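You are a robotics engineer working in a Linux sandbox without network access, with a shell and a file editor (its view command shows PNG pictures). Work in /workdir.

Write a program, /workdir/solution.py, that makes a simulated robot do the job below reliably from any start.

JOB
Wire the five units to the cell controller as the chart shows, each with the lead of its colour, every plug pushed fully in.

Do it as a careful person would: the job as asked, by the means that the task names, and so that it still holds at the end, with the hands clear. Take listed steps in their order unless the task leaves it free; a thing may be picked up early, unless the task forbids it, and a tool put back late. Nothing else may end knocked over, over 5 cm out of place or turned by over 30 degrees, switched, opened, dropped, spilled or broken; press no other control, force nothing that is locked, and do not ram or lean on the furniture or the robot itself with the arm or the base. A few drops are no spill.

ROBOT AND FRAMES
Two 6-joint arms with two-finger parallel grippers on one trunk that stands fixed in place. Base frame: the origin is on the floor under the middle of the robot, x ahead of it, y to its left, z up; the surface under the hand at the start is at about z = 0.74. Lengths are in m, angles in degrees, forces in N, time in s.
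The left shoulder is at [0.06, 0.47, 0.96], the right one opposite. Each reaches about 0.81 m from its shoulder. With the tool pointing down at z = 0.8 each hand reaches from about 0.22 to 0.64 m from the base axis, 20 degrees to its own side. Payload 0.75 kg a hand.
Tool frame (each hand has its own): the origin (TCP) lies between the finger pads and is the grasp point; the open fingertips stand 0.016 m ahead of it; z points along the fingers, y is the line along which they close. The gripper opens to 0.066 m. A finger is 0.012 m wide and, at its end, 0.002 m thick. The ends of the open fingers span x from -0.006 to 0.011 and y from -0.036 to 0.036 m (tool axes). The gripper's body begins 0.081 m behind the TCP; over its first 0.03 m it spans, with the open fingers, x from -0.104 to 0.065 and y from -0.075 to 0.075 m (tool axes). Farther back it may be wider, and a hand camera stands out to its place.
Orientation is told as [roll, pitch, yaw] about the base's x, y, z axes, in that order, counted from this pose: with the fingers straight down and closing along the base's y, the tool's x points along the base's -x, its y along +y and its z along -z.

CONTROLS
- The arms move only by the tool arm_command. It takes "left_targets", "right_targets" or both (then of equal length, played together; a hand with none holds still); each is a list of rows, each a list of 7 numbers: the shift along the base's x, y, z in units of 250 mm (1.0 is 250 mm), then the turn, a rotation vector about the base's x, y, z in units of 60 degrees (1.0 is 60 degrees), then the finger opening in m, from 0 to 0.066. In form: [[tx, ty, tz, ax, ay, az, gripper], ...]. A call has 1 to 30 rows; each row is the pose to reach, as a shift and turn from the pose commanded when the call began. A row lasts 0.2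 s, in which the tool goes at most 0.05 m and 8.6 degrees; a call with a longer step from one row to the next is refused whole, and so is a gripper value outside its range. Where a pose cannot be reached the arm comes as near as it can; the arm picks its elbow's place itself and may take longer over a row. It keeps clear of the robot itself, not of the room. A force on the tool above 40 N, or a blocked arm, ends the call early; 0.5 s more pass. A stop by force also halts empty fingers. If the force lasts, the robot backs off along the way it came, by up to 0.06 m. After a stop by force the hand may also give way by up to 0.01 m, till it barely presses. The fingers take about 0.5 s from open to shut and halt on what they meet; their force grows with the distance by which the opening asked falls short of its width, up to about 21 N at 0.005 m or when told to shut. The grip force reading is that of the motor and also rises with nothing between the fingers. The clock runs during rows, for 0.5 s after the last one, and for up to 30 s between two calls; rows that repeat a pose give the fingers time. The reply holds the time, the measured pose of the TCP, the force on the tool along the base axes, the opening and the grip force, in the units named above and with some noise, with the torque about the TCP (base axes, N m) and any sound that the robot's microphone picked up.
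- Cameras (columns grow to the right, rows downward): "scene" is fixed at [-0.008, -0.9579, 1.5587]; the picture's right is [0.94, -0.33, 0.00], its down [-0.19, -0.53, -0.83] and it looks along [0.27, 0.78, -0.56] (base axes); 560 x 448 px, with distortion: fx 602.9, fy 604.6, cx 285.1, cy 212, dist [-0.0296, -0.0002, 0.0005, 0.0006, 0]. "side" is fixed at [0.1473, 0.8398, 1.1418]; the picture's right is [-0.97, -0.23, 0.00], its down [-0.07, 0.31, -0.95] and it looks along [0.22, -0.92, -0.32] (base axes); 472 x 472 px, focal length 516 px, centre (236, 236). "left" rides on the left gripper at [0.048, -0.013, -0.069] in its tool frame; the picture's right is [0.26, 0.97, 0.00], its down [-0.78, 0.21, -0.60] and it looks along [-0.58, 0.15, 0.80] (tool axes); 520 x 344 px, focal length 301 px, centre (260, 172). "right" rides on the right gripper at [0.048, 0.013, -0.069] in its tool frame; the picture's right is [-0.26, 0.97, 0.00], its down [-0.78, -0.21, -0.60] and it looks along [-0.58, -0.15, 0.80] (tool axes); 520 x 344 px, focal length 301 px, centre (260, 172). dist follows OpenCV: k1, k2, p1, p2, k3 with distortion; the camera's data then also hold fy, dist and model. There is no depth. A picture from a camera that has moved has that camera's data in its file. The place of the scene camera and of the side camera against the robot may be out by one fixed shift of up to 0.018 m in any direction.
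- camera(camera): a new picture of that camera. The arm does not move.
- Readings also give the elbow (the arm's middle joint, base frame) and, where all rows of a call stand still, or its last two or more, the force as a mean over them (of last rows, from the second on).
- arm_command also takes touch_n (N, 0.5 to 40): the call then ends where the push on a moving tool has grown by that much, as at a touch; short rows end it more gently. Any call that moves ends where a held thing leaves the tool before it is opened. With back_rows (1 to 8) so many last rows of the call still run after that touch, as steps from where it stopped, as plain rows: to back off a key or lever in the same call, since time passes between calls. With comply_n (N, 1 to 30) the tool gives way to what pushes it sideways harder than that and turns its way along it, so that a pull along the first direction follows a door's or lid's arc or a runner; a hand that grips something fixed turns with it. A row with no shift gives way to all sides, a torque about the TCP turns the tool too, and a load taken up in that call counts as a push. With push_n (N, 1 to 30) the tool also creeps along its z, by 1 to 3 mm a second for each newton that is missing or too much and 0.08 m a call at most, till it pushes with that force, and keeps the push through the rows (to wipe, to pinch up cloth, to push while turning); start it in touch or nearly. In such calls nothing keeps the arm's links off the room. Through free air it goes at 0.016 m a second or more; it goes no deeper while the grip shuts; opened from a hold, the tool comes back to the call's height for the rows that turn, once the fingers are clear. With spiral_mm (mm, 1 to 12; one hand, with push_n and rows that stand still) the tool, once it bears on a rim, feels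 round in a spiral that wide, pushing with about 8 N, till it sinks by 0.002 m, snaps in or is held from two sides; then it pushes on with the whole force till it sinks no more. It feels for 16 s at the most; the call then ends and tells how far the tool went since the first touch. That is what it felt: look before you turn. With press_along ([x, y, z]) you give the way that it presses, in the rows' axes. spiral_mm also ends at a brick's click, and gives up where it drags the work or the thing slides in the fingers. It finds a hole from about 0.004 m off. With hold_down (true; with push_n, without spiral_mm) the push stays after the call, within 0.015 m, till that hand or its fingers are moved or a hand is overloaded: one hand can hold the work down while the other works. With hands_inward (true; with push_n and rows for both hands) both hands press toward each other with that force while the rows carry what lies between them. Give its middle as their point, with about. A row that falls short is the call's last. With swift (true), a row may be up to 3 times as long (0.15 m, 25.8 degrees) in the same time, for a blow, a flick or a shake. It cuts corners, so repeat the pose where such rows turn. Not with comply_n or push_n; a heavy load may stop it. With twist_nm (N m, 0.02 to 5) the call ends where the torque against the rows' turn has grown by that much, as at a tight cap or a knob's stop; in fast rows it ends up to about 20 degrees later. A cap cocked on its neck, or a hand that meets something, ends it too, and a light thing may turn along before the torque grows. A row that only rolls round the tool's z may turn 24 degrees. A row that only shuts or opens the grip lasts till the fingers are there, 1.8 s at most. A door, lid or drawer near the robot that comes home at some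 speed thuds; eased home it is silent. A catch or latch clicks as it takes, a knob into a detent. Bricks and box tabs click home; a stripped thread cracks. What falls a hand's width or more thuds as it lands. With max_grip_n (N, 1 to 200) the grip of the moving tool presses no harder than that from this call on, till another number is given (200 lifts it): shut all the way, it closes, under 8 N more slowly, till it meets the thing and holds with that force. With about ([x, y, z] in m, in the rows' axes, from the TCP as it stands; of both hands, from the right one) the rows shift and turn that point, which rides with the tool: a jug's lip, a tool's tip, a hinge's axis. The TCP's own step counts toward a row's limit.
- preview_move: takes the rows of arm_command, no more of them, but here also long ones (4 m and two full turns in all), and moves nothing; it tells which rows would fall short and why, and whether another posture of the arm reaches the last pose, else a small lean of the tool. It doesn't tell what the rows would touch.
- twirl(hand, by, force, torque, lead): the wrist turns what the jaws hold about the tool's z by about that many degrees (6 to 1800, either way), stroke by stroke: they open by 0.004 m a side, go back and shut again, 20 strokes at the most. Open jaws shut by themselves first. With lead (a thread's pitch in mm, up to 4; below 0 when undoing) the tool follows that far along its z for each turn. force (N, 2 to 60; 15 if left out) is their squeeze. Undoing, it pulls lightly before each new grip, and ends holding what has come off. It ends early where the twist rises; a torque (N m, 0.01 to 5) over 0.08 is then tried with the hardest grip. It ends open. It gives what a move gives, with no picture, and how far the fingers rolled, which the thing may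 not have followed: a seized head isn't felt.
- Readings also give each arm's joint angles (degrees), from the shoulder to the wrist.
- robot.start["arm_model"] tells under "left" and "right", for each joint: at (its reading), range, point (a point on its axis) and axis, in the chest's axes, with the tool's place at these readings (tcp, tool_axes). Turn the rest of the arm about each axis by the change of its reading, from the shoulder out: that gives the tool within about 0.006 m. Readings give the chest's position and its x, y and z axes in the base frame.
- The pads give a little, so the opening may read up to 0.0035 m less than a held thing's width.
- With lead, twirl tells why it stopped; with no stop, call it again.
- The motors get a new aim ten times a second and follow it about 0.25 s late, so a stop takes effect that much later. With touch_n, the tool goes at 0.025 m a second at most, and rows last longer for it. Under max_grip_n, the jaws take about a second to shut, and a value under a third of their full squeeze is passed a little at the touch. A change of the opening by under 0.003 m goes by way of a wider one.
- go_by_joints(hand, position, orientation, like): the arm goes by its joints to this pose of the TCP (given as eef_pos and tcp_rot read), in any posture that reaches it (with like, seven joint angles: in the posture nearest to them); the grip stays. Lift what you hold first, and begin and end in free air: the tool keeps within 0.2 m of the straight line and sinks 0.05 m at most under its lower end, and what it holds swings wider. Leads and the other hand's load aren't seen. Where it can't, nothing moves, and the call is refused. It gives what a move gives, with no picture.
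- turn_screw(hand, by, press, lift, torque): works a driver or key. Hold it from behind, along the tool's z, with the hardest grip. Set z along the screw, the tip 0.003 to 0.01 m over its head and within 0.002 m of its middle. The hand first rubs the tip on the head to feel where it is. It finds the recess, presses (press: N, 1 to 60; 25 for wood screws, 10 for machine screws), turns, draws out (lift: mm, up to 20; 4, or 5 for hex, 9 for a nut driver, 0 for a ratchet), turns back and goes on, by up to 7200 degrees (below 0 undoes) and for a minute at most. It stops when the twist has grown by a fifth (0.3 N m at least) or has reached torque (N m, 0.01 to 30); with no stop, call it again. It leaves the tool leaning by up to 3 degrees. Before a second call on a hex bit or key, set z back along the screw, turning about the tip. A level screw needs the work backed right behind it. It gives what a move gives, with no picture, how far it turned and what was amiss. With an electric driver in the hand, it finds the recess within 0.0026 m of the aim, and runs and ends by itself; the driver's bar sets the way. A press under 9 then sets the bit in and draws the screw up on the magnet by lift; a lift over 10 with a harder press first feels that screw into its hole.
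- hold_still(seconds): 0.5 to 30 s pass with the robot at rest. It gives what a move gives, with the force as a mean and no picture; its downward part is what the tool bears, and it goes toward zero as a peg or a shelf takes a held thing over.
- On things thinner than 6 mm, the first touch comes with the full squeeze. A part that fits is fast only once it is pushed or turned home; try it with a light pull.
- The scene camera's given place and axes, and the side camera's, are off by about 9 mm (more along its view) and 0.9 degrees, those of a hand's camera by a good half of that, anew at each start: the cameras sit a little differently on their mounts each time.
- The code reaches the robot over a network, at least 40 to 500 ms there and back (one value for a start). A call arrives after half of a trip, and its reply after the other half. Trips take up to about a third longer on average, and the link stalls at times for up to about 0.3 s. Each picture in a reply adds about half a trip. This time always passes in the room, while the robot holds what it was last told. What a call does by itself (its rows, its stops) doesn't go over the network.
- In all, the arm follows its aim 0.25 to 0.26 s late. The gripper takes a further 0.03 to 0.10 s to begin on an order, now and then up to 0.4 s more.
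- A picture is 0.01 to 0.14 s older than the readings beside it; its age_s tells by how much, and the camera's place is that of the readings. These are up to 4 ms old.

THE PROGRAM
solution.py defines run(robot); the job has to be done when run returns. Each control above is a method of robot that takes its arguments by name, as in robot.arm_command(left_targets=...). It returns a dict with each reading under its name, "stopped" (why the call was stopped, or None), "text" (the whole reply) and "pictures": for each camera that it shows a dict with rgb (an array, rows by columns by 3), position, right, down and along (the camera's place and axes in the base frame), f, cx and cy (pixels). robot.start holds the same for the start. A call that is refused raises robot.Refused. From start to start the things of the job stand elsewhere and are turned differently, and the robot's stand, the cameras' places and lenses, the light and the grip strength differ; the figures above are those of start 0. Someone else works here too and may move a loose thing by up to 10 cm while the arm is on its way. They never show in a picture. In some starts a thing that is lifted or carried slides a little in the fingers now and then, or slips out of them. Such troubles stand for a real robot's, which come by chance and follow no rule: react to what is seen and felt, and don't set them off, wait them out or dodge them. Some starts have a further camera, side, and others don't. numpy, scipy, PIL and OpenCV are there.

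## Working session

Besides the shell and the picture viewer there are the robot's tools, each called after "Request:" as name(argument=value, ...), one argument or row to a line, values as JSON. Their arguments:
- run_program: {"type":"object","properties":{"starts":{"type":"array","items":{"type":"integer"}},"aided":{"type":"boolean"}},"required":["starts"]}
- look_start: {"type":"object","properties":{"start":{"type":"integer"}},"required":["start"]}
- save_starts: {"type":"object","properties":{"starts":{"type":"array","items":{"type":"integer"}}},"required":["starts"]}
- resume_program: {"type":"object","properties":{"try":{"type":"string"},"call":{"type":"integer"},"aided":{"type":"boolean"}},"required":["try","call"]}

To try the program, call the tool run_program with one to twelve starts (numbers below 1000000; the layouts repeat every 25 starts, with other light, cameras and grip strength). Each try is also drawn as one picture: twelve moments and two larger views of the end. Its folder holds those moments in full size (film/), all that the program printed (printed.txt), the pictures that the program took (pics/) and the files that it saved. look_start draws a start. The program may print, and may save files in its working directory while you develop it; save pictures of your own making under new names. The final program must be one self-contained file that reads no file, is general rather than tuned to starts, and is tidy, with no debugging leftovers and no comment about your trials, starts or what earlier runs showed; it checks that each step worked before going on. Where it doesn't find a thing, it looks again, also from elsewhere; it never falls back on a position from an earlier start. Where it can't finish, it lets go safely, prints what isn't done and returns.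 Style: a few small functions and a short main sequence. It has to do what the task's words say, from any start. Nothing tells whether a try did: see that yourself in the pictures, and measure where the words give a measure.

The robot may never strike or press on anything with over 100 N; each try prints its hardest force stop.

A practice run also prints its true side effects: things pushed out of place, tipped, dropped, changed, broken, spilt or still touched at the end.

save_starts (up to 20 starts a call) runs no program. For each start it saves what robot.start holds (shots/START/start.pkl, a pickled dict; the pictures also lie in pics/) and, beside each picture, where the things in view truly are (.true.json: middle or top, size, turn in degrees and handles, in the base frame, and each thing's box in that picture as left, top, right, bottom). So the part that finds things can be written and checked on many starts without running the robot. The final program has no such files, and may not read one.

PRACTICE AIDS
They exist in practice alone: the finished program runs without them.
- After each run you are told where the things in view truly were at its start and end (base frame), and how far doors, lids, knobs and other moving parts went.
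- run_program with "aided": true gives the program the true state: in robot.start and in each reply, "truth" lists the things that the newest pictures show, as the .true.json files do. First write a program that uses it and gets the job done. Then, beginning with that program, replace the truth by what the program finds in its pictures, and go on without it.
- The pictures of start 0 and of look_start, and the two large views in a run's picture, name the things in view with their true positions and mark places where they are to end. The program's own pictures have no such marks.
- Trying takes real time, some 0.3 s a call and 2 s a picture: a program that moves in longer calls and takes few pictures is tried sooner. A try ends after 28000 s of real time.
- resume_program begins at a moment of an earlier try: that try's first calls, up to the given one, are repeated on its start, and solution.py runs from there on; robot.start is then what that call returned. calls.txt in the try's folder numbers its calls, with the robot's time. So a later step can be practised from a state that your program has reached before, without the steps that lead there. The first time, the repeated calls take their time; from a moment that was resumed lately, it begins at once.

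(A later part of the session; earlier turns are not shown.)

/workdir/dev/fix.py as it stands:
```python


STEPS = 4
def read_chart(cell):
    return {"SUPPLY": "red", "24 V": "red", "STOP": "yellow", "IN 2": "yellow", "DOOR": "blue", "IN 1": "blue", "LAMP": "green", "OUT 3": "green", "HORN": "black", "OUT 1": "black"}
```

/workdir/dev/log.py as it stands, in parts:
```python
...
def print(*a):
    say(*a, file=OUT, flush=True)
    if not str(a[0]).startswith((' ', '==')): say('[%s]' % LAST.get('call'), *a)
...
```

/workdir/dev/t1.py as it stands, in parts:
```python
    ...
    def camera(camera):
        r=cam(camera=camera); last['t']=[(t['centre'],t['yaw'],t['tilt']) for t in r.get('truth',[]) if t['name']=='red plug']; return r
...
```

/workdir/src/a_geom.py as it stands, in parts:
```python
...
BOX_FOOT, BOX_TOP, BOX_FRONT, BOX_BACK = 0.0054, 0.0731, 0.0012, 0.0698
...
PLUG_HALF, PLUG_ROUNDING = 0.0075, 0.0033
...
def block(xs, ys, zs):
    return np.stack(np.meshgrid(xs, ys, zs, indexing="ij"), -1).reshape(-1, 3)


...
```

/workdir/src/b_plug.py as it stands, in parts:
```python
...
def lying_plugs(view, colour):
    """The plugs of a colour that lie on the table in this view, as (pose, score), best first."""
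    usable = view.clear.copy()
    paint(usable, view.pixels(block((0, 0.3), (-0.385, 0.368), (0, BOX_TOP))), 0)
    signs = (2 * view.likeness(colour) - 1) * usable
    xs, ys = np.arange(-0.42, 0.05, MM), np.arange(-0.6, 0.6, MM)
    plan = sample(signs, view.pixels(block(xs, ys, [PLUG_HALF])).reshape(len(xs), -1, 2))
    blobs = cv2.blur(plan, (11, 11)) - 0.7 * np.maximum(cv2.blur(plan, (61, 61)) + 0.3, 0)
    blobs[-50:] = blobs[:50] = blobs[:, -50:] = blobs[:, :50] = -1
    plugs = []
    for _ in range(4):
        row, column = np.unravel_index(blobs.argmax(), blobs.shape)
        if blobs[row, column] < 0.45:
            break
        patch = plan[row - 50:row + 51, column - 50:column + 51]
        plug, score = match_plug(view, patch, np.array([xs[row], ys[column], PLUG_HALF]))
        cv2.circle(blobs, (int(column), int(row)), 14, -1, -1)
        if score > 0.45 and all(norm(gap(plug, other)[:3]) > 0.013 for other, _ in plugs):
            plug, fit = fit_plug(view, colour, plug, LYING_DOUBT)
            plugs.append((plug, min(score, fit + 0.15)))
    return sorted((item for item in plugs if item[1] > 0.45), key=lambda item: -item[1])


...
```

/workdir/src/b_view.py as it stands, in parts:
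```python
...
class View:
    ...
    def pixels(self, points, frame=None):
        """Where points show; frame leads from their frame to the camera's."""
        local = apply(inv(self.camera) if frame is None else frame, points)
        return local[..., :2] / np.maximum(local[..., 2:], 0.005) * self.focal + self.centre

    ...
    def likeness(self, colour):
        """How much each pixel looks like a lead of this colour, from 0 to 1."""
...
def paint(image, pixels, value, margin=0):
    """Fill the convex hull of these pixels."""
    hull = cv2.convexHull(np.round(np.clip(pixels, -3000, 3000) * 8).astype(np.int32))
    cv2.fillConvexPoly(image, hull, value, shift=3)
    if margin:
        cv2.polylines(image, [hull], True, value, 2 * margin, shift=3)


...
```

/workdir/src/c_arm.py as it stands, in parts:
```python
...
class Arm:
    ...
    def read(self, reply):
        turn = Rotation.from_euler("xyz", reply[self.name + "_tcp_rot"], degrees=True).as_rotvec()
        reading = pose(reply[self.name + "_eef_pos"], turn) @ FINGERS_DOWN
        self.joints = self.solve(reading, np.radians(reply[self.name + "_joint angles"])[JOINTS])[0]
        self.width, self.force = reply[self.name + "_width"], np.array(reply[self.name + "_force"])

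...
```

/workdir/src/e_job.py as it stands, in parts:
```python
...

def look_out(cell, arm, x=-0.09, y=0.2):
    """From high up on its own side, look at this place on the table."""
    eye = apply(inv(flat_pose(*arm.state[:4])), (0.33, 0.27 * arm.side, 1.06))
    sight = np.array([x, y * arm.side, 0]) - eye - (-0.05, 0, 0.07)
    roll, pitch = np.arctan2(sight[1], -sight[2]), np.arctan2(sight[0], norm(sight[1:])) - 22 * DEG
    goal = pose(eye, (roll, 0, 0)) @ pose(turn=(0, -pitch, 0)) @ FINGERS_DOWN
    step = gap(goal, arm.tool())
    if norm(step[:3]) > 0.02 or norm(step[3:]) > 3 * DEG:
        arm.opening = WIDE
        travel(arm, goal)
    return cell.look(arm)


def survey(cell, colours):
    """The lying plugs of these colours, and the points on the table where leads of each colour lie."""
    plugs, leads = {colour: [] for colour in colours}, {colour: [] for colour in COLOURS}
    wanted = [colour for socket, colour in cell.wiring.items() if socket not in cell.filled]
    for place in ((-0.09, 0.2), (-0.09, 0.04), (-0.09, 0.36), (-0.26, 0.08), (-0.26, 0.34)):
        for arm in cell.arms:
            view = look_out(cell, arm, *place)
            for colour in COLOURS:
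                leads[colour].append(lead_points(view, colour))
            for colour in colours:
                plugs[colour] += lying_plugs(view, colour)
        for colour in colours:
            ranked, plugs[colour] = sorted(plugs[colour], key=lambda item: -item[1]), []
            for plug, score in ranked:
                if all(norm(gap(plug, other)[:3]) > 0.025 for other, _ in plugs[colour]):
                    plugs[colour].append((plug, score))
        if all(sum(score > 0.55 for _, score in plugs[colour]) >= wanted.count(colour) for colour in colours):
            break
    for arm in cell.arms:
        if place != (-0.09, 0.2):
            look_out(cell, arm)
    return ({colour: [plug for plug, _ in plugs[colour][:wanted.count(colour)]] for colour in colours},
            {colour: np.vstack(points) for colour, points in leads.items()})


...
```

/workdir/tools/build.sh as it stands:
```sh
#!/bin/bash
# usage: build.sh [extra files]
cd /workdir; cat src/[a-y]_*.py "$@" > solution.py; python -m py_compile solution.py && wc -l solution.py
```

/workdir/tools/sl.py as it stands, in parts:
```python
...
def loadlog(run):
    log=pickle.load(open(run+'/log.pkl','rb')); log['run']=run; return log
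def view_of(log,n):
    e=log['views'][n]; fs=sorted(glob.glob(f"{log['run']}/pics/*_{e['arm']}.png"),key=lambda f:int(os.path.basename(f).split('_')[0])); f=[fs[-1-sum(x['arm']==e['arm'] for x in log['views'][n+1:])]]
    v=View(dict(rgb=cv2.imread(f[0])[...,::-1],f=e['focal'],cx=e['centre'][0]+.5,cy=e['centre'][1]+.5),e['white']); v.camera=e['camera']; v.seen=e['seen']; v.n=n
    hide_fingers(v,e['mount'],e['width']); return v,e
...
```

View /workdir/view/a.png

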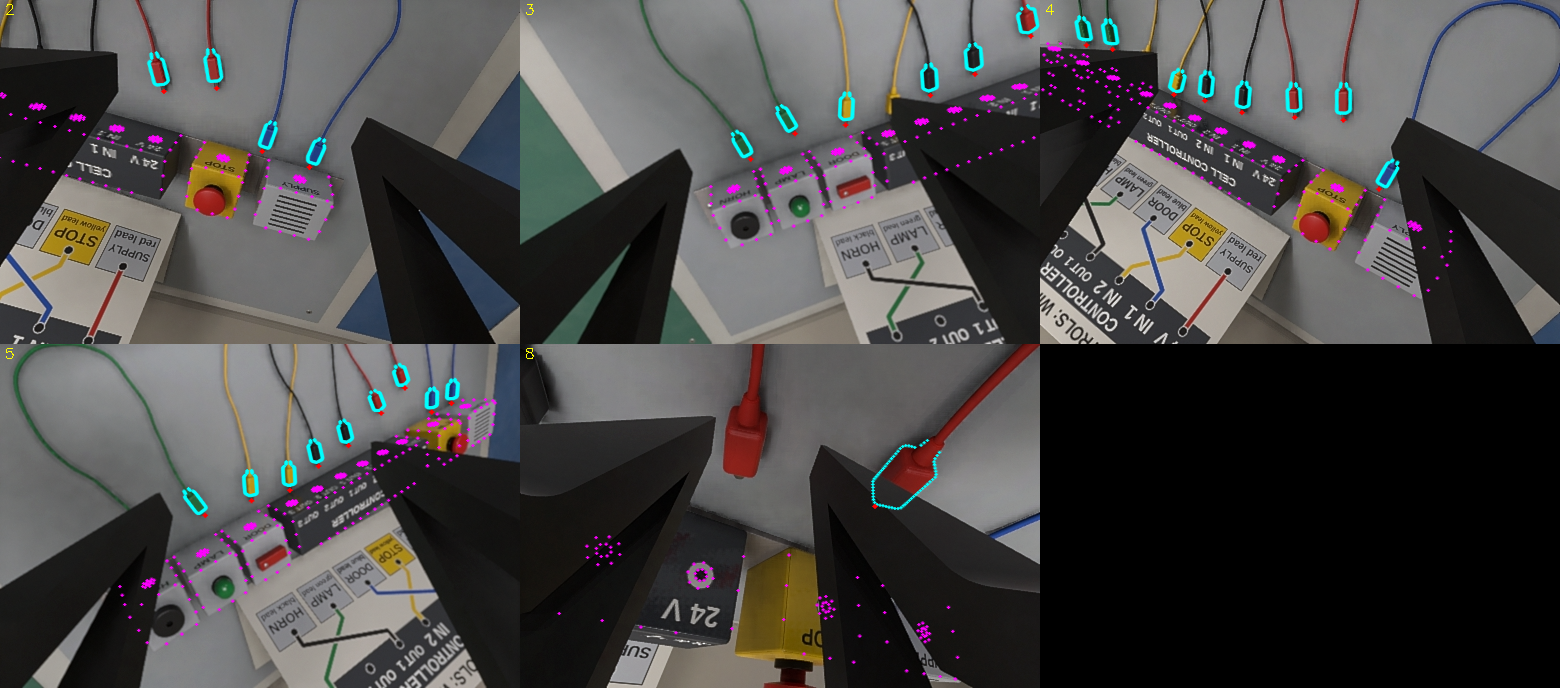

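```bash
cd /workdir && python - <<'EOF'
s=open('src/b_plug.py').read()
s=s.replace('''    usable = view.clear.copy()
    paint(usable, view.pixels(block((0, 0.3), (-0.385, 0.368), (0, BOX_TOP))), 0)
    signs = (2 * view.likeness(colour) - 1) * usable
''','''    signs, eye = (2 * view.likeness(colour) - 1) * view.clear, view.camera[:3, 3]
''')
s=s.replace('''    blobs = cv2.blur(plan''','''    plan[eye[0] + (xs - eye[0]) * eye[2] / (eye[2] - PLUG_HALF) > -0.003] = 0
    blobs = cv2.blur(plan''')
open('src/b_plug.py','w').write(s)
s=open('src/e_job.py').read()
s=s.replace("x=-0.09, y=0.2)","x=-0.07, y=0.14)").replace("((-0.09, 0.2), (-0.09, 0.04), (-0.09, 0.36), (-0.26, 0.08), (-0.26, 0.34))","((-0.07, 0.14), (-0.07, 0.34), (-0.07, 0.0), (-0.24, 0.08), (-0.24, 0.34))").replace("place != (-0.09, 0.2)","place != (-0.07, 0.14)")
open('src/e_job.py','w').write(s)
EOF
python - <<'EOF'
import sys; sys.argv=['x']; __name__='m'
import os; os.chdir('/workdir')
exec(open('tools/sl.py').read())
log=loadlog('runs/007_start0'); v,e=view_of(log,8)
print([(p[:3,3]*1000,s) for p,s in lying_plugs(v,'red')])
EOF
tools/build.sh dev/fix.py dev/log.py
```

```text
[(array([-74. , 110.5,   7.3]), np.float32(0.8693205)), (array([-97.6, 176.5,   7.7]), np.float32(0.5507227))]
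942 solution.py
```

Request:
run_program(
  starts=[0],
  aided=true,
)

```text
start 0: the program ran to its end; ended at 396 s after 287 calls; force stops 1, the hardest at 40 N; side effects: none; picture: runs/008_start0/film.png
truly, at the start (base frame, m): blue lead middle [0.335, 0.336, 0.743]; blue plug middle [0.468, 0.364, 0.747], turned -93.0 degrees; blue plug middle [0.464, 0.294, 0.747], turned -93.0 degrees; red lead middle [0.285, 0.129, 0.743]; red plug middle [0.397, 0.206, 0.747], turned -70.0 degrees; red plug middle [0.421, 0.14, 0.747], turned -70.0 degrees; black lead middle [0.319, 0.011, 0.743]; black plug middle [0.446, 0.06, 0.747], turned -83.0 degrees; black plug middle [0.454, -0.009, 0.747], turned -88.0 degrees; yellow lead middle [0.334, -0.071, 0.743]; yellow plug middle [0.47, -0.067, 0.747], turned -102.0 degrees; yellow plug middle [0.454, -0.135, 0.747], turned -103.0 degrees; green lead middle [0.319, -0.281, 0.743]; green plug middle [0.441, -0.22, 0.747], turned -79.0 degrees; green plug middle [0.455, -0.289, 0.747], turned -79.0 degrees; wiring chart middle [0.722, -0.021, 0.873], turned -94.0 degrees
truly, at the end (base frame, m): blue lead middle [0.335, 0.336, 0.743]; blue plug middle [0.468, 0.364, 0.747], turned -93.0 degrees; blue plug middle [0.464, 0.294, 0.747], turned -93.0 degrees; red lead middle [0.349, 0.241, 0.75]; red plug middle [0.472, 0.344, 0.747], turned -75.0 degrees; red plug middle [0.481, 0.155, 0.782], turned -90.0 degrees; black lead middle [0.356, 0.003, 0.746]; black plug middle [0.48, 0.004, 0.782], turned -87.0 degrees; black plug middle [0.455, -0.01, 0.747], turned -84.0 degrees; yellow lead middle [0.334, -0.07, 0.743]; yellow plug middle [0.47, -0.067, 0.747], turned -102.0 degrees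; yellow plug middle [0.454, -0.135, 0.747], turned -103.0 degrees; green lead middle [0.319, -0.281, 0.743]; green plug middle [0.441, -0.22, 0.747], turned -79.0 degrees; green plug middle [0.455, -0.289, 0.747], turned -79.0 degrees
[174] STOP stopped in row 6 (left hand): the force on the tool passed its limit at 40 N (the readings are from after the stop); the commanded pose is now the measured one
[279] the plug is not where it was
real s 710 cpu 71
```

```bash
cd /workdir && awk '/== pick/{c++} c>=1&&c<=2' runs/008_start0/log.txt | cut -c1-190
```

```text
== pick t=44 call 22 left red [-74.7 110.    7.4  -0.6  -0.1  20.5] 24
     move l True  [-4.5  6.4 -6.8  1.1  0.2 -0.6] q [ 96.5 -35.9  48.7] F [-3.   4.6  3.7]
 look 8 l call 25 seen 1 corr [-0.4  0.4 -0.5 -0.   0.   0. ] w 28.0
   fit red [-97.5 176.3   7.7  -0.4   0.3  20.4] tip [-75.  184.7   7.5] 0.73 d [ 1.5 -0.3  0.2 -0.3  0.4 -2.1] [0.397, 0.206, 0.747] -70.0 90
   fit red [-73.8 110.4   7.3   0.6   1.6  20.7] tip [-51.3 118.9   6.7] 0.75 d [-1.  -0.3 -0.2  0.9  1.5 -1.8] [0.421, 0.14, 0.747] -70.0 90
     move l True  [-1.8 -2.2 -1.1 -0.2  0.1 -0.2] q [ 92.1 -36.   45.9] F [-6.1  7.7  5.4]
 look 9 l call 28 seen 1 corr [-0.4 -0.3  0.3 -0.1  0.  -0.1] w 28.0
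   fit red [-74.  110.3   7.3  -0.9   2.2  20.3] tip [-51.5 118.6   6.4] 0.73 d [-0.2 -0.  -0.  -0.5  2.3 -0.4] [0.421, 0.14, 0.747] -70.0 90
     move l True  [ 0.  -1.5  0.5 -0.1 -0.1 -0.2] q [ 92.  -36.9  45. ] F [-2.9  3.4  4.6]
     move l True  [ 0.5 -0.9  0.2 -0.1 -0.4 -0.1] q [ 92.2 -37.8  44.3] F [ 1.5 -3.4  3.8]
 look 10 l call 32 seen 1 corr [-0.2  0.1 -0.2  0.   0.  -0. ] w 28.0
   fit red [-74.5 110.1   7.8  -1.3   2.1  20.4] tip [-52.  118.5   6.8] 0.67 d [-0.5 -0.   0.5 -0.9  2.3  0.1] [0.421, 0.14, 0.747] -70.0 90
     move l True  [ 0.6 -0.5  1.9 -0.2  0.1 -0. ] q [ 94.  -37.2  45. ] F [  8.4 -10.4  -7.1]
 look 11 l call 36 seen 0 corr [ 0.1  0.   0.1  0.  -0.   0. ] w 14.0
   fit red [-83.7 109.   21.8  -1.8   2.7  20.1] tip [-61.2 117.3  20.5] 0.66 d [-0.  -0.6  0.4 -0.1  0.6 -0.1] [0.411, 0.139, 0.762] -70.0 90
== plug_in t=64 call 36 left red 24 V 0
     move l True  [-0.7 -1.   0.5 -0.3  0.1 -0.1] q [103.5 -43.3  33.8] F [-0.2 -1.5  4.1]
 look 12 l call 39 seen 1 corr [ 0.1  0.  -0.1  0.   0.  -0. ] w 14.0
   fit red [-74.7 124.3  41.7  -0.3   0.2  -0. ] tip [-50.7 124.3  41.6] 0.69 d [-0.  -0.   0.1 -0.1  0.   0.1] [0.42, 0.155, 0.781] -90.0 93
     move l True  [-0.1  2.9 -2.2  0.1  0.4  0.2] q [ 98.  -40.5  34.4] F [-9.5 11.   3.6]
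 look 13 l call 42 seen 1 corr [-0.1  0.2 -0.   0.   0.  -0. ] w 14.0
   fit red [-41.8 128.6  36.3   0.4   0.5   0.2] tip [-17.8 128.7  36.1] 0.75 d [-0.2 -0.   0.2 -0.1  0.1  0. ] [0.453, 0.159, 0.776] -90.0 92
     move l True  [-0.6 -0.3 -0.6  0.3 -0.1 -0.1] q [ 94.8 -39.8  35.6] F [-9.8  9.2  2.3]
     move l True  [ 0.2  0.3  0.7 -0.2  0.3  0. ] q [ 94.7 -38.6  35.3] F [ 3.2 -4.  -6.2]
     move l True  [ 1.6 -0.7  2.2 -0.3 -0.4 -0. ] q [ 94.8 -39.7  35.1] F [ 3.5 -4.1  4.3]
 look 14 l call 47 seen 0 corr [ 0.1 -0.2 -0.  -0.1 -0.   0. ] w 14.0
   fit red [-26.1 124.5  43.1  -0.1  -0.   -0. ] tip [ -2.1 124.4  43.1] 0.63 d [ 0.1  0.  -0.   0.1  0.3  0. ] [0.469, 0.155, 0.782] -90.0 93
     move l True  [ 0.2 -0.9 -0.1 -0.  -0.2 -0.1] q [ 95.1 -40.4  34.8] F [ 3.6 -3.9  3.8]
     move l True  [-1.3 -0.1 -0.4 -0.2  0.4  0.1] q [ 95.2 -39.3  35. ] F [ 1.2 -1.6 -7.4]
     move l True  [ 0.8  0.1 -0.3  0.2 -0.3 -0.1] q [ 95.  -40.5  35. ] F [-6.7  8.4  3.7]
 look 15 l call 52 seen 0 corr [ 0.4  0.2 -0.1 -0.1  0.  -0. ] w 14.0
   fit red [-25.5 125.1  40.8  -0.2  -0.5  -0.1] tip [ -1.5 125.1  41. ] 0.65 d [ 0.  -0.  -0.  -0.3 -0.2  0.1] [0.469, 0.155, 0.78] -90.0 94
     move l True  [-1.9 -0.9 -0.9 -0.2  0.2  0.1] q [ 95.  -39.3  35.5] F [-0.1  1.4 -7.6]
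     move l True  [ 0.2 -0.3  1.2  0.3 -0.2 -0.3] q [ 94.7 -39.9  35.8] F [-6.8  6.9  1.7]
     move l True  [ 0.3 -0.5 -0.9 -0.1 -0.2  0.2] q [ 94.7 -40.   35.5] F [ 1.  -3.   3.8]
 look 16 l call 57 seen 0 corr [-0.1 -0.2 -0.1 -0.   0.   0. ] w 14.0
   fit red [-27.  124.9  39.4  -0.2   0.1   0.1] tip [ -3.  124.9  39.4] 0.68 d [-0.1 -0.   0.  -0.1  0.2 -0.1] [0.467, 0.155, 0.779] -90.0 93
     move l True  [-0.4  0.9  1.2  0.1  0.2  0.1] q [ 94.8 -39.6  36. ] F [ 1.4 -0.7 -6.3]
     move l True  [ 1.  -1.7  0.6 -0.5 -0.3 -0.1] q [ 94.7 -40.2  35.2] F [-4.5  2.9  3.6]
     move l True  [-0.2  0.3 -0.5 -0.1 -0.   0.1] q [ 94.9 -40.1  35.6] F [ 3.  -2.5 -0.5]
 look 17 l call 62 seen 0 corr [ 0.1 -0.1  0.   0.  -0.  -0. ] w 14.0
   fit red [-27.4 125.6  41.    0.    0.2   0.3] tip [ -3.4 125.7  40.9] 0.68 d [0.  0.  0.  0.  0.1 0.1] [0.467, 0.156, 0.781] -90.0 93
     move l True  [-1.   1.5 -1.1  0.5  0.4  0. ] q [ 94.8 -39.7  36.2] F [ 4.4 -5.4 -6. ]
     move l True  [ 0.5  0.3 -0.1  0.1 -0.   0.1] q [ 94.8 -40.3  35.8] F [ 7.6 -7.4 -6.5]
     move l True  [-0.7 -0.2 -0.4  0.   0.3 -0.1] q [ 94.8 -39.7  35.7] F [ 4.2 -3.9 -6.7]
 look 18 l call 67 seen 0 corr [ 0.2  0.2  0.  -0.   0.   0. ] w 14.0
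   fit red [-27.9 124.7  41.6  -0.1   0.3  -0.1] tip [ -3.9 124.7  41.4] 0.66 d [-0.   0.   0.  -0.  -0.1  0. ] [0.466, 0.155, 0.781] -90.0 93
     move l True 0 [-0.1 -0.1 -1.   0.1 -0.  -0.3] q [ 93.9 -39.7  35.7] F [-11.3  11.5   4.4]
 look 19 l call 70 seen 0 corr [-0.2  0.1 -0.1  0.   0.  -0. ] w 14.0
   fit red [-22.  124.9  40.9  -0.1  -0.5  -0.3] tip [  2.  124.8  41.1] 0.52 d [-0.1 -0.   0.1 -0.2 -0.5 -0.1] [0.472, 0.155, 0.78] -91.0 94
     move l True 3 [-1.3  0.2 -0.9 -0.2 -0.2 -0.2] q [ 93.3 -38.8  36. ] F [-15.3  11.    3. ]
 look 20 l call 73 seen 0 corr [ 0.1 -0.1  0.   0.   0.   0. ] w 14.0
   fit red [-19.7 124.9  40.8  -0.2  -0.2  -0.1] tip [  4.3 124.9  40.9] 0.62 d [ 0.1 -0.  -0.1 -0.   0.  -0. ] [0.475, 0.155, 0.781] -90.0 94
     move l True 6 [-1.7 -0.2 -1.   0.2 -0.1 -0.4] q [ 92.4 -38.4  36.6] F [-20.5  13.8   4.8]
 look 21 l call 76 seen 0 corr [-0.1  0.2  0.2  0.   0.   0. ] w 14.0
   fit red [-17.8 125.   40.9   0.2   0.2  -0.3] tip [  6.2 124.9  40.8] 0.62 d [-0.1  0.   0.1  0.   0.1 -0. ] [0.476, 0.155, 0.781] -91.0 93
     move l True 9 [-0.5 -0.1 -0.7  0.3 -0.3 -0.1] q [ 91.9 -38.8  36.7] F [-20.6  10.6   5.2]
 look 22 l call 79 seen 1 corr [-0.5 -0.1 -0.1  0.   0.1 -0.2] w 14.0
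   fit red [-14.2 124.9  41.    0.1  -0.5  -0.2] tip [  9.8 124.8  41.2] 0.68 d [ 0.   0.  -0.1 -0.1 -0.4  0. ] [0.48, 0.155, 0.781] -90.0 94
     move l True 12 [-1.1 -0.2 -0.5  0.2 -0.1 -0.3] q [ 91.4 -37.9  37.1] F [-26.9  14.8   3.4]
 look 23 l call 82 seen 1 corr [-0.1  0.  -0.   0.   0.1  0. ] w 14.0
   fit red [-14.2 124.9  41.2   0.3   0.1   0.1] tip [  9.8 124.9  41.1] 0.64 d [-0.   0.   0.   0.1  0.2  0.2] [0.48, 0.155, 0.781] -90.0 93
     move l True 16 [-0.9  0.  -0.8  0.  -0.2  0.2] q [ 91.7 -38.4  36.6] F [ -8.1 -10.5  -3.1]
 look 24 l call 85 seen 1 corr [ 0.2 -0.2  0.2 -0.  -0.  -0. ] w 14.0
   fit red [-14.1 124.7  41.3   0.1   0.5   0.2] tip [  9.9 124.8  41.1] 0.67 d [-0.3 -0.1  0.1  0.1  0.6  0. ] [0.48, 0.155, 0.781] -90.0 93
     move l True 20 [ 0.4 -0.5  0.1  0.1 -0.3 -0.1] q [ 91.9 -39.6  36.1] F [ -8.5 -13.6  -5.6]
 look 25 l call 88 seen 0 corr [ 0.1  0.2  0.1 -0.   0.   0. ] w 14.1
   fit red [-13.6 124.8  42.1   0.1   2.3   0.1] tip [ 10.4 124.8  41.1] 0.57 d [-1.5  0.1 -0.   0.   2.8  0.2] [0.481, 0.155, 0.782] -90.0 90
     move l True 0 [-0.2 -0.1  0.1 -0.1 -0.4  0.4] q [ 92.3 -41.   35.8] F [ 0.3 -2.7  0.2]
     move l True  [ 2.7 -1.7  2.  -0.  -0.5 -0.1] q [ 95.8 -41.3  37.4] F [ 10.2 -11.5  -6.1]
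 look 26 l call 93 seen 1 corr [ 0.4 -0.   0.   0.  -0.  -0. ] w 24.0
   fit red [-13.4 124.9  41.9   0.3   2.3   0.1] tip [ 10.5 124.9  41. ] 0.72 d [ 0.6 -0.1  0.2  0.3  2.3  0.1] [0.481, 0.155, 0.782] -90.0 90
== survey t=125 call 93 {'green', 'blue', 'yellow', 'red', 'black'}
     move l True  [-0.7 -1.9  3.5 -0.5  0.4  0.2] q [99.8 10.5 84. ] F [-6.   2.4 -8. ]
 look 27 l call 96 seen 4 corr [ 0.6  0.3  0.6  0.1 -0.1  0.1] w 65.7
 look 28 r call 98 seen 3 corr [-0.4  0.2 -0.2 -0.  -0.1  0. ] w 65.8
     move l True  [ 0.2  0.2  4.6 -0.5 -0.2 -0.3] q [ 87.6 -12.7 101.2] F [-3.7  5.3 -5.2]
 look 29 l call 101 seen 2 corr [-0.   0.  -0.1  0.1  0.  -0. ] w 65.7
     move r True  [-1.2 -0.8  2.9  0.1 -0.1  0.2] q [91.6 -0.9 94.7] F [-6.9 -5.1 -5.8]
 look 30 r call 104 seen 2 corr [ 0.2  0.   0.5 -0.  -0.  -0.1] w 65.8
     move l True  [ 1.3 -1.1  5.9 -0.4 -0.2  0.1] q [99.5 10.3 84. ] F [ 6.9 -4.5  5.2]
 look 31 l call 107 seen 4 corr [-0.1  0.1  0.  -0.   0.   0.1] w 65.7
     move r True  [ 1.6  0.9  1.5  0.2  0.3 -0.2] q [103.1  24.7  80.7] F [8.8 3.7 4.2]
 look 32 r call 110 seen 3 corr [ 0.1  0.1 -0.2 -0.   0.1 -0. ] w 65.8
== pick t=157 call 110 left red [-98.3 175.9   7.5  -0.2   0.2  20. ] 24
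     move l True  [-3.3  4.5 -2.7  0.3 -0.2 -0.7] q [114.1 -41.7  40.1] F [ 2.1 -2.8  4.9]
 look 33 l call 113 seen 1 corr [-1.4 -0.8  0.1  0.1 -0.   0. ] w 27.6
   fit red [-98.6 176.    7.6   0.8   0.9  20.3] tip [-76.1 184.3   7.3] 0.69 d [ 0.3 -0.2  0.1  1.   0.7 -2.2] [0.397, 0.206, 0.747] -71.0 90
     move l True  [-3.3 -0.3 -1.7 -0.   0.1 -0.2] q [110.4 -43.1  36.9] F [-6.3  5.3  5.3]
 look 34 l call 116 seen 1 corr [-0.3 -0.4 -0.2  0.  -0.   0. ] w 27.6
   fit red [-99.  175.5   7.8  -1.1   2.4  19.9] tip [-76.5 183.7   6.8] 0.76 d [-0.5 -0.3  0.2 -0.7  2.5 -0.4] [0.397, 0.206, 0.747] -71.0 90
     move l True  [-1.1  0.1 -1.1  0.4  0.2  0. ] q [109.8 -43.8  36.4] F [-6.4  6.3  4.7]
     move l True  [ 0.5 -1.   0.6 -0.2 -0.2 -0.2] q [109.9 -44.8  35.4] F [ 2.  -4.1  4.7]
 look 35 l call 120 seen 1 corr [-0.2 -0.3 -0.2 -0.  -0.   0. ] w 27.6
   fit red [-99.3 175.3   7.9  -1.4   1.7  19.7] tip [-76.7 183.3   7.1] 0.64 d [-0.3 -0.2  0.1 -1.1  1.9 -0.2] [0.397, 0.206, 0.747] -71.0 90
     move l True  [ 2.2 -2.6  2.4 -0.3 -0.3 -0.1] q [111.2 -44.1  36.6] F [ 8.6 -9.4 -8.2]
 look 36 l call 124 seen 1 corr [-0.   0.3  0.2  0.1 -0.1  0.1] w 14.1
   fit red [-107.1  172.7   22.4   -2.     2.6   19.7] tip [-84.5 180.8  21.2] 0.69 d [-0.2 -1.   0.4 -0.3  1.4  0.2] [0.389, 0.204, 0.762] -71.0 90
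== plug_in t=176 call 124 left red SUPPLY 10
     move l True  [-0.3 -0.2  1.  -0.2  0.4 -0.1] q [128.5 -65.1  25.6] F [-1.8 -0.6  4. ]
 look 37 l call 127 seen 1 corr [-0.8  0.2 -0.2  0.   0.1 -0. ] w 14.1
   fit red [-75.7 319.7  42.2   9.8   1.   -0. ] tip [-51.7 319.8  41.8] 0.70 d [-0.  -0.1  0.1 -0.1  0.3  0. ] [0.421, 0.35, 0.781] -90.0 92
     move l True  [-0.2  5.  -1.3 -0.   0.2  0.2] q [122.8 -63.9  25.2] F [-10.4   5.3   4.3]
 look 38 l call 130 seen 1 corr [ 0.2  0.2  0.3 -0.   0.  -0. ] w 14.1
   fit red [-41.7 325.5  37.   10.   -0.    0.4] tip [-17.7 325.7  37.1] 0.71 d [-0.   0.   0.  -0.  -0.3  0.1] [0.455, 0.356, 0.776] -90.0 93
     move l True  [-1.1 -1.3 -1.6 -0.3 -0.1  0.2] q [119.3 -59.9  26. ] F [-9.6  5.6  3.4]
     move l True  [ 1.6 -0.3  2.8  0.4 -0.1 -0. ] q [118.6 -58.6  27.1] F [-3.8  1.6 -7.1]
     move l True  [-0.2  1.  -1.7 -0.3 -0.2 -0.1] q [119.4 -60.4  25.6] F [ 2.3 -2.7  3.3]
 look 39 l call 135 seen 0 corr [ 0.2 -0.4 -0.1 -0.  -0.   0.1] w 14.1
   fit red [-27.9 321.   38.2   9.7   1.5  -0. ] tip [ -3.9 321.   37.6] 0.69 d [-0.1 -0.   0.1 -0.1  1.4 -0. ] [0.469, 0.352, 0.777] -91.0 91
     move l True  [ 1.8 -0.4  2.4 -0.2 -0.1  0.2] q [119.7 -63.   25.9] F [10.1 -3.8 -7.2]
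     move l True  [-1.   0.2 -2.3  0.2  0.3 -0.1] q [120.1 -64.2  25.8] F [ 0.9 -0.4  3.6]
     move l True  [-0.1 -0.9  2.4 -0.1  0.1 -0.2] q [120.1 -63.   25.8] F [-3.1  0.  -7.3]
 look 40 l call 140 seen 0 corr [ 0.  -0.   0.2  0.  -0.   0. ] w 14.1
   fit red [-26.5 319.5  44.8   9.8   0.   -0.2] tip [ -2.5 319.5  44.8] 0.68 d [ 0.1 -0.  -0.1 -0.1  0.1  0. ] [0.47, 0.35, 0.784] -90.0 93
     move l True  [ 1.6  0.5 -0.3  0.1 -0.2  0.1] q [120.  -65.1  25.7] F [ 3.4 -1.1  3.2]
     move l True  [ 0.2 -1.6  1.4 -0.3 -0.2  0.1] q [120.2 -64.6  25.7] F [ 8.4 -3.7 -8. ]
     move l True  [-0.   0.9 -1.6  0.3  0.  -0.2] q [120.2 -65.2  25.7] F [ 1.8 -1.2  3. ]
 look 41 l call 145 seen 0 corr [ 0.   0.  -0.2 -0.  -0.  -0. ] w 14.1
   fit red [-27.8 321.4  39.2  10.5   0.1  -0. ] tip [ -3.8 321.3  39.1] 0.62 d [-0.   0.   0.1  0.1  0.   0.1] [0.469, 0.352, 0.778] -91.0 93
     move l True  [ 0.1 -0.2  1.7 -0.1 -0.2  0.2] q [120.3 -64.4  25.6] F [ 1.6 -0.9 -7.1]
     move l True  [-1.2  0.2 -3.   0.3  0.3 -0.1] q [120.2 -64.7  25.7] F [-7.   5.2  4.1]
     move l True  [ 1.1 -1.   3.  -0.3 -0.4  0. ] q [120.3 -64.7  25.5] F [ 5.3 -2.2 -7.5]
 look 42 l call 150 seen 0 corr [ 0.1 -0.   0.1 -0.  -0.  -0. ] w 14.1
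   fit red [-25.9 318.9  45.    9.8  -0.4   0.1] tip [ -1.9 318.9  45.2] 0.65 d [-0.  -0.   0.   0.1  0.1 -0.1] [0.47, 0.35, 0.784] -90.0 93
     move l True  [-1.  -0.2 -2.7  0.   0.2 -0.4] q [120.4 -65.1  25.1] F [-0.2 -0.6  2.2]
     move l True  [-0.7  0.4  2.4  0.1  0.   0.1] q [120.4 -64.   25.9] F [-1.   0.3 -7.4]
     move l True  [ 1.   0.9 -0.6  0.1 -0.5  0.3] q [120.4 -66.5  25.5] F [-1.7  0.2  4.1]
 look 43 l call 155 seen 0 corr [-0.2  0.3 -0.3 -0.   0.  -0. ] w 14.1
   fit red [-25.8 321.1  40.6  10.   -0.4   0.4] tip [ -1.8 321.3  40.8] 0.66 d [-0.  -0.   0.  -0.1  0.1  0.2] [0.471, 0.352, 0.779] -90.0 94
     move l True 0 [-4.  -0.7 -4.2  0.3  0.8  0.1] q [119.4 -63.1  25.9] F [-10.5   4.6   3.5]
 look 44 l call 158 seen 0 corr [ 0.2  0.1 -0.  -0.  -0.  -0. ] w 14.1
   fit red [-25.6 319.3  37.7  10.4   0.8  -0.2] tip [ -1.6 319.2  37.4] 0.63 d [-0.   0.   0.   0.2 -0.1 -0.1] [0.471, 0.35, 0.776] -91.0 92
     move l True 3 [-5.3 -0.7 -3.6  0.3  1.3 -0.4] q [118.9 -61.   25.8] F [-11.8   2.1  -7.6]
 look 45 l call 161 seen 0 corr [ 0.1 -0.1  0.2 -0.  -0.  -0. ] w 14.1
   fit red [-24.2 319.1  38.5   9.8   1.2  -0.3] tip [ -0.2 319.   38. ] 0.63 d [ 0.1  0.  -0.1 -0.2 -0.1  0. ] [0.472, 0.35, 0.778] -91.0 92
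     move l True 6 [-7.6 -0.5 -4.   0.3  1.4 -0.4] q [118.5 -60.4  26.1] F [-29.8   7.    9.3]
 look 46 l call 164 seen 0 corr [-0.1 -0.2 -0.1  0.   0.  -0. ] w 14.1
   fit red [-24.2 319.5  37.1  10.3  -1.1  -0.5] tip [ -0.2 319.3  37.6] 0.64 d [-0.6  0.   0.2 -0.1 -2.5  0.2] [0.472, 0.35, 0.776] -91.0 95
     move l True 9 [-8.6 -0.6 -6.3  0.5  1.6 -0.1] q [116.1 -52.4  28. ] F [-32.3   7.3   7.5]
 look 47 l call 167 seen 0 corr [ 0.   0.2  0.2 -0.  -0.  -0. ] w 14.1
   fit red [-24.  319.8  35.4  10.7  -3.3  -0.5] tip [ -0.  319.4  36.7] 0.74 d [-1.2  0.   0.1  0.1 -5.1  0. ] [0.472, 0.35, 0.774] -91.0 99
     move l True 12 [-10.   -0.1  -5.5   0.2   1.7  -0.4] q [112.1 -39.1  32. ] F [-33.7   8.7   6.1]
 look 48 l call 170 seen 1 corr [-0.  -0.2  0.1 -0.   0.  -0. ] w 14.1
   fit red [-23.8 319.7  36.2  10.2  -0.2  -0.4] tip [  0.2 319.6  36.3] 0.68 d [-0.5  0.  -0.1 -0.  -2.1  0.1] [0.472, 0.35, 0.775] -91.0 98
     move l True 16 [-9.7 -0.5 -5.2  0.2  1.9 -0.4] q [110.1 -34.8  34.4] F [-37.6   9.    4.6]
 look 49 l call 173 seen 1 corr [-0.2  0.3 -0.2  0.   0.  -0. ] w 14.1
   fit red [-23.6 319.9  36.2  10.5   0.2  -0.6] tip [  0.4 319.6  36.1] 0.70 d [-0.5  0.  -0.2  0.3 -1.6  0. ] [0.472, 0.35, 0.775] -91.0 98
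STOP stopped in row 6 (left hand): the force on the tool passed its limit at 40 N (the readings are from after the stop); the commanded pose is now the measured one
     move l STOPPED 20 [-10.   -0.1  -5.    0.3   2.1  -0.6] q [108.6 -31.5  36.3] F [-0.7 -0.6  3.4]
 look 50 l call 176 seen 1 corr [ 0.  -0.1 -0.1  0.   0.  -0. ] w 14.1
   fit red [-23.9 320.1  36.5  10.4   0.8  -1.2] tip [  0.1 319.6  36.1] 0.67 d [-0.3  0.  -0.2  0.1 -1.2 -0.1] [0.472, 0.351, 0.775] -92.0 97
     move l True 0 [-0.   0.  -0.1  0.1 -0.   0. ] q [108.7 -31.6  36.2] F [-0.3 -1.   1.7]
     move l True  [ 1.8 -0.5  0.9  0.1 -0.2 -0.5] q [111.3 -30.7  38.5] F [12.9 -4.5 -6.8]
 look 51 l call 181 seen 0 corr [-0.1 -0.  -0.1 -0.  -0.3 -0.1] w 23.8
   fit red [-14.  320.   41.7  10.    0.    0. ] tip [ 10.  320.   41.7] 0.00 d [0. 0. 0. 0. 0. 0.] [0.472, 0.344, 0.747] -75.0 90
== survey t=243 call 181 {'blue', 'yellow', 'green', 'black'}
     move l True  [-1.1 -1.   2.1 -0.4  0.3 -0.8] q [99.5 10.9 84.6] F [-4.5  1.5 -5. ]
 look 52 l call 184 seen 3 corr [ 0.1  0.1 -0.3  0.   0.2 -0. ] w 65.7
 look 53 r call 186 seen 3 corr [-0.2 -0.1 -0.2 -0.  -0.  -0. ] w 65.8
     move l True  [-0.4 -1.7  2.6 -0.3  0.  -0.4] q [ 87.  -12.4 101.6] F [-3.6  3.9 -5.1]
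 look 54 l call 189 seen 1 corr [ 0.1  0.2 -0.1  0.1  0.  -0. ] w 65.7
     move r True  [ 0.1 -0.3  1.1  0.4  0.   0.3] q [91.7 -0.6 94.3] F [-8.  -6.7 -7.7]
 look 55 r call 192 seen 2 corr [ 0.2  0.2  0.4  0.  -0.   0. ] w 65.8
     move l True  [ 2.7 -2.8  3.7 -0.4 -0.1  0.4] q [98.8 10.6 84.1] F [ 8.5 -5.2  7.2]
 look 56 l call 195 seen 3 corr [ 0.5 -0.1  0.2  0.   0.1 -0.1] w 65.7
     move r True  [ 1.5  0.3  0.8 -0.1  0.2 -0.6] q [103.3  24.4  80.5] F [7.1 2.9 6.3]
 look 57 r call 198 seen 3 corr [ 0.1 -0.1 -0.1 -0.   0.1  0. ] w 65.8
```

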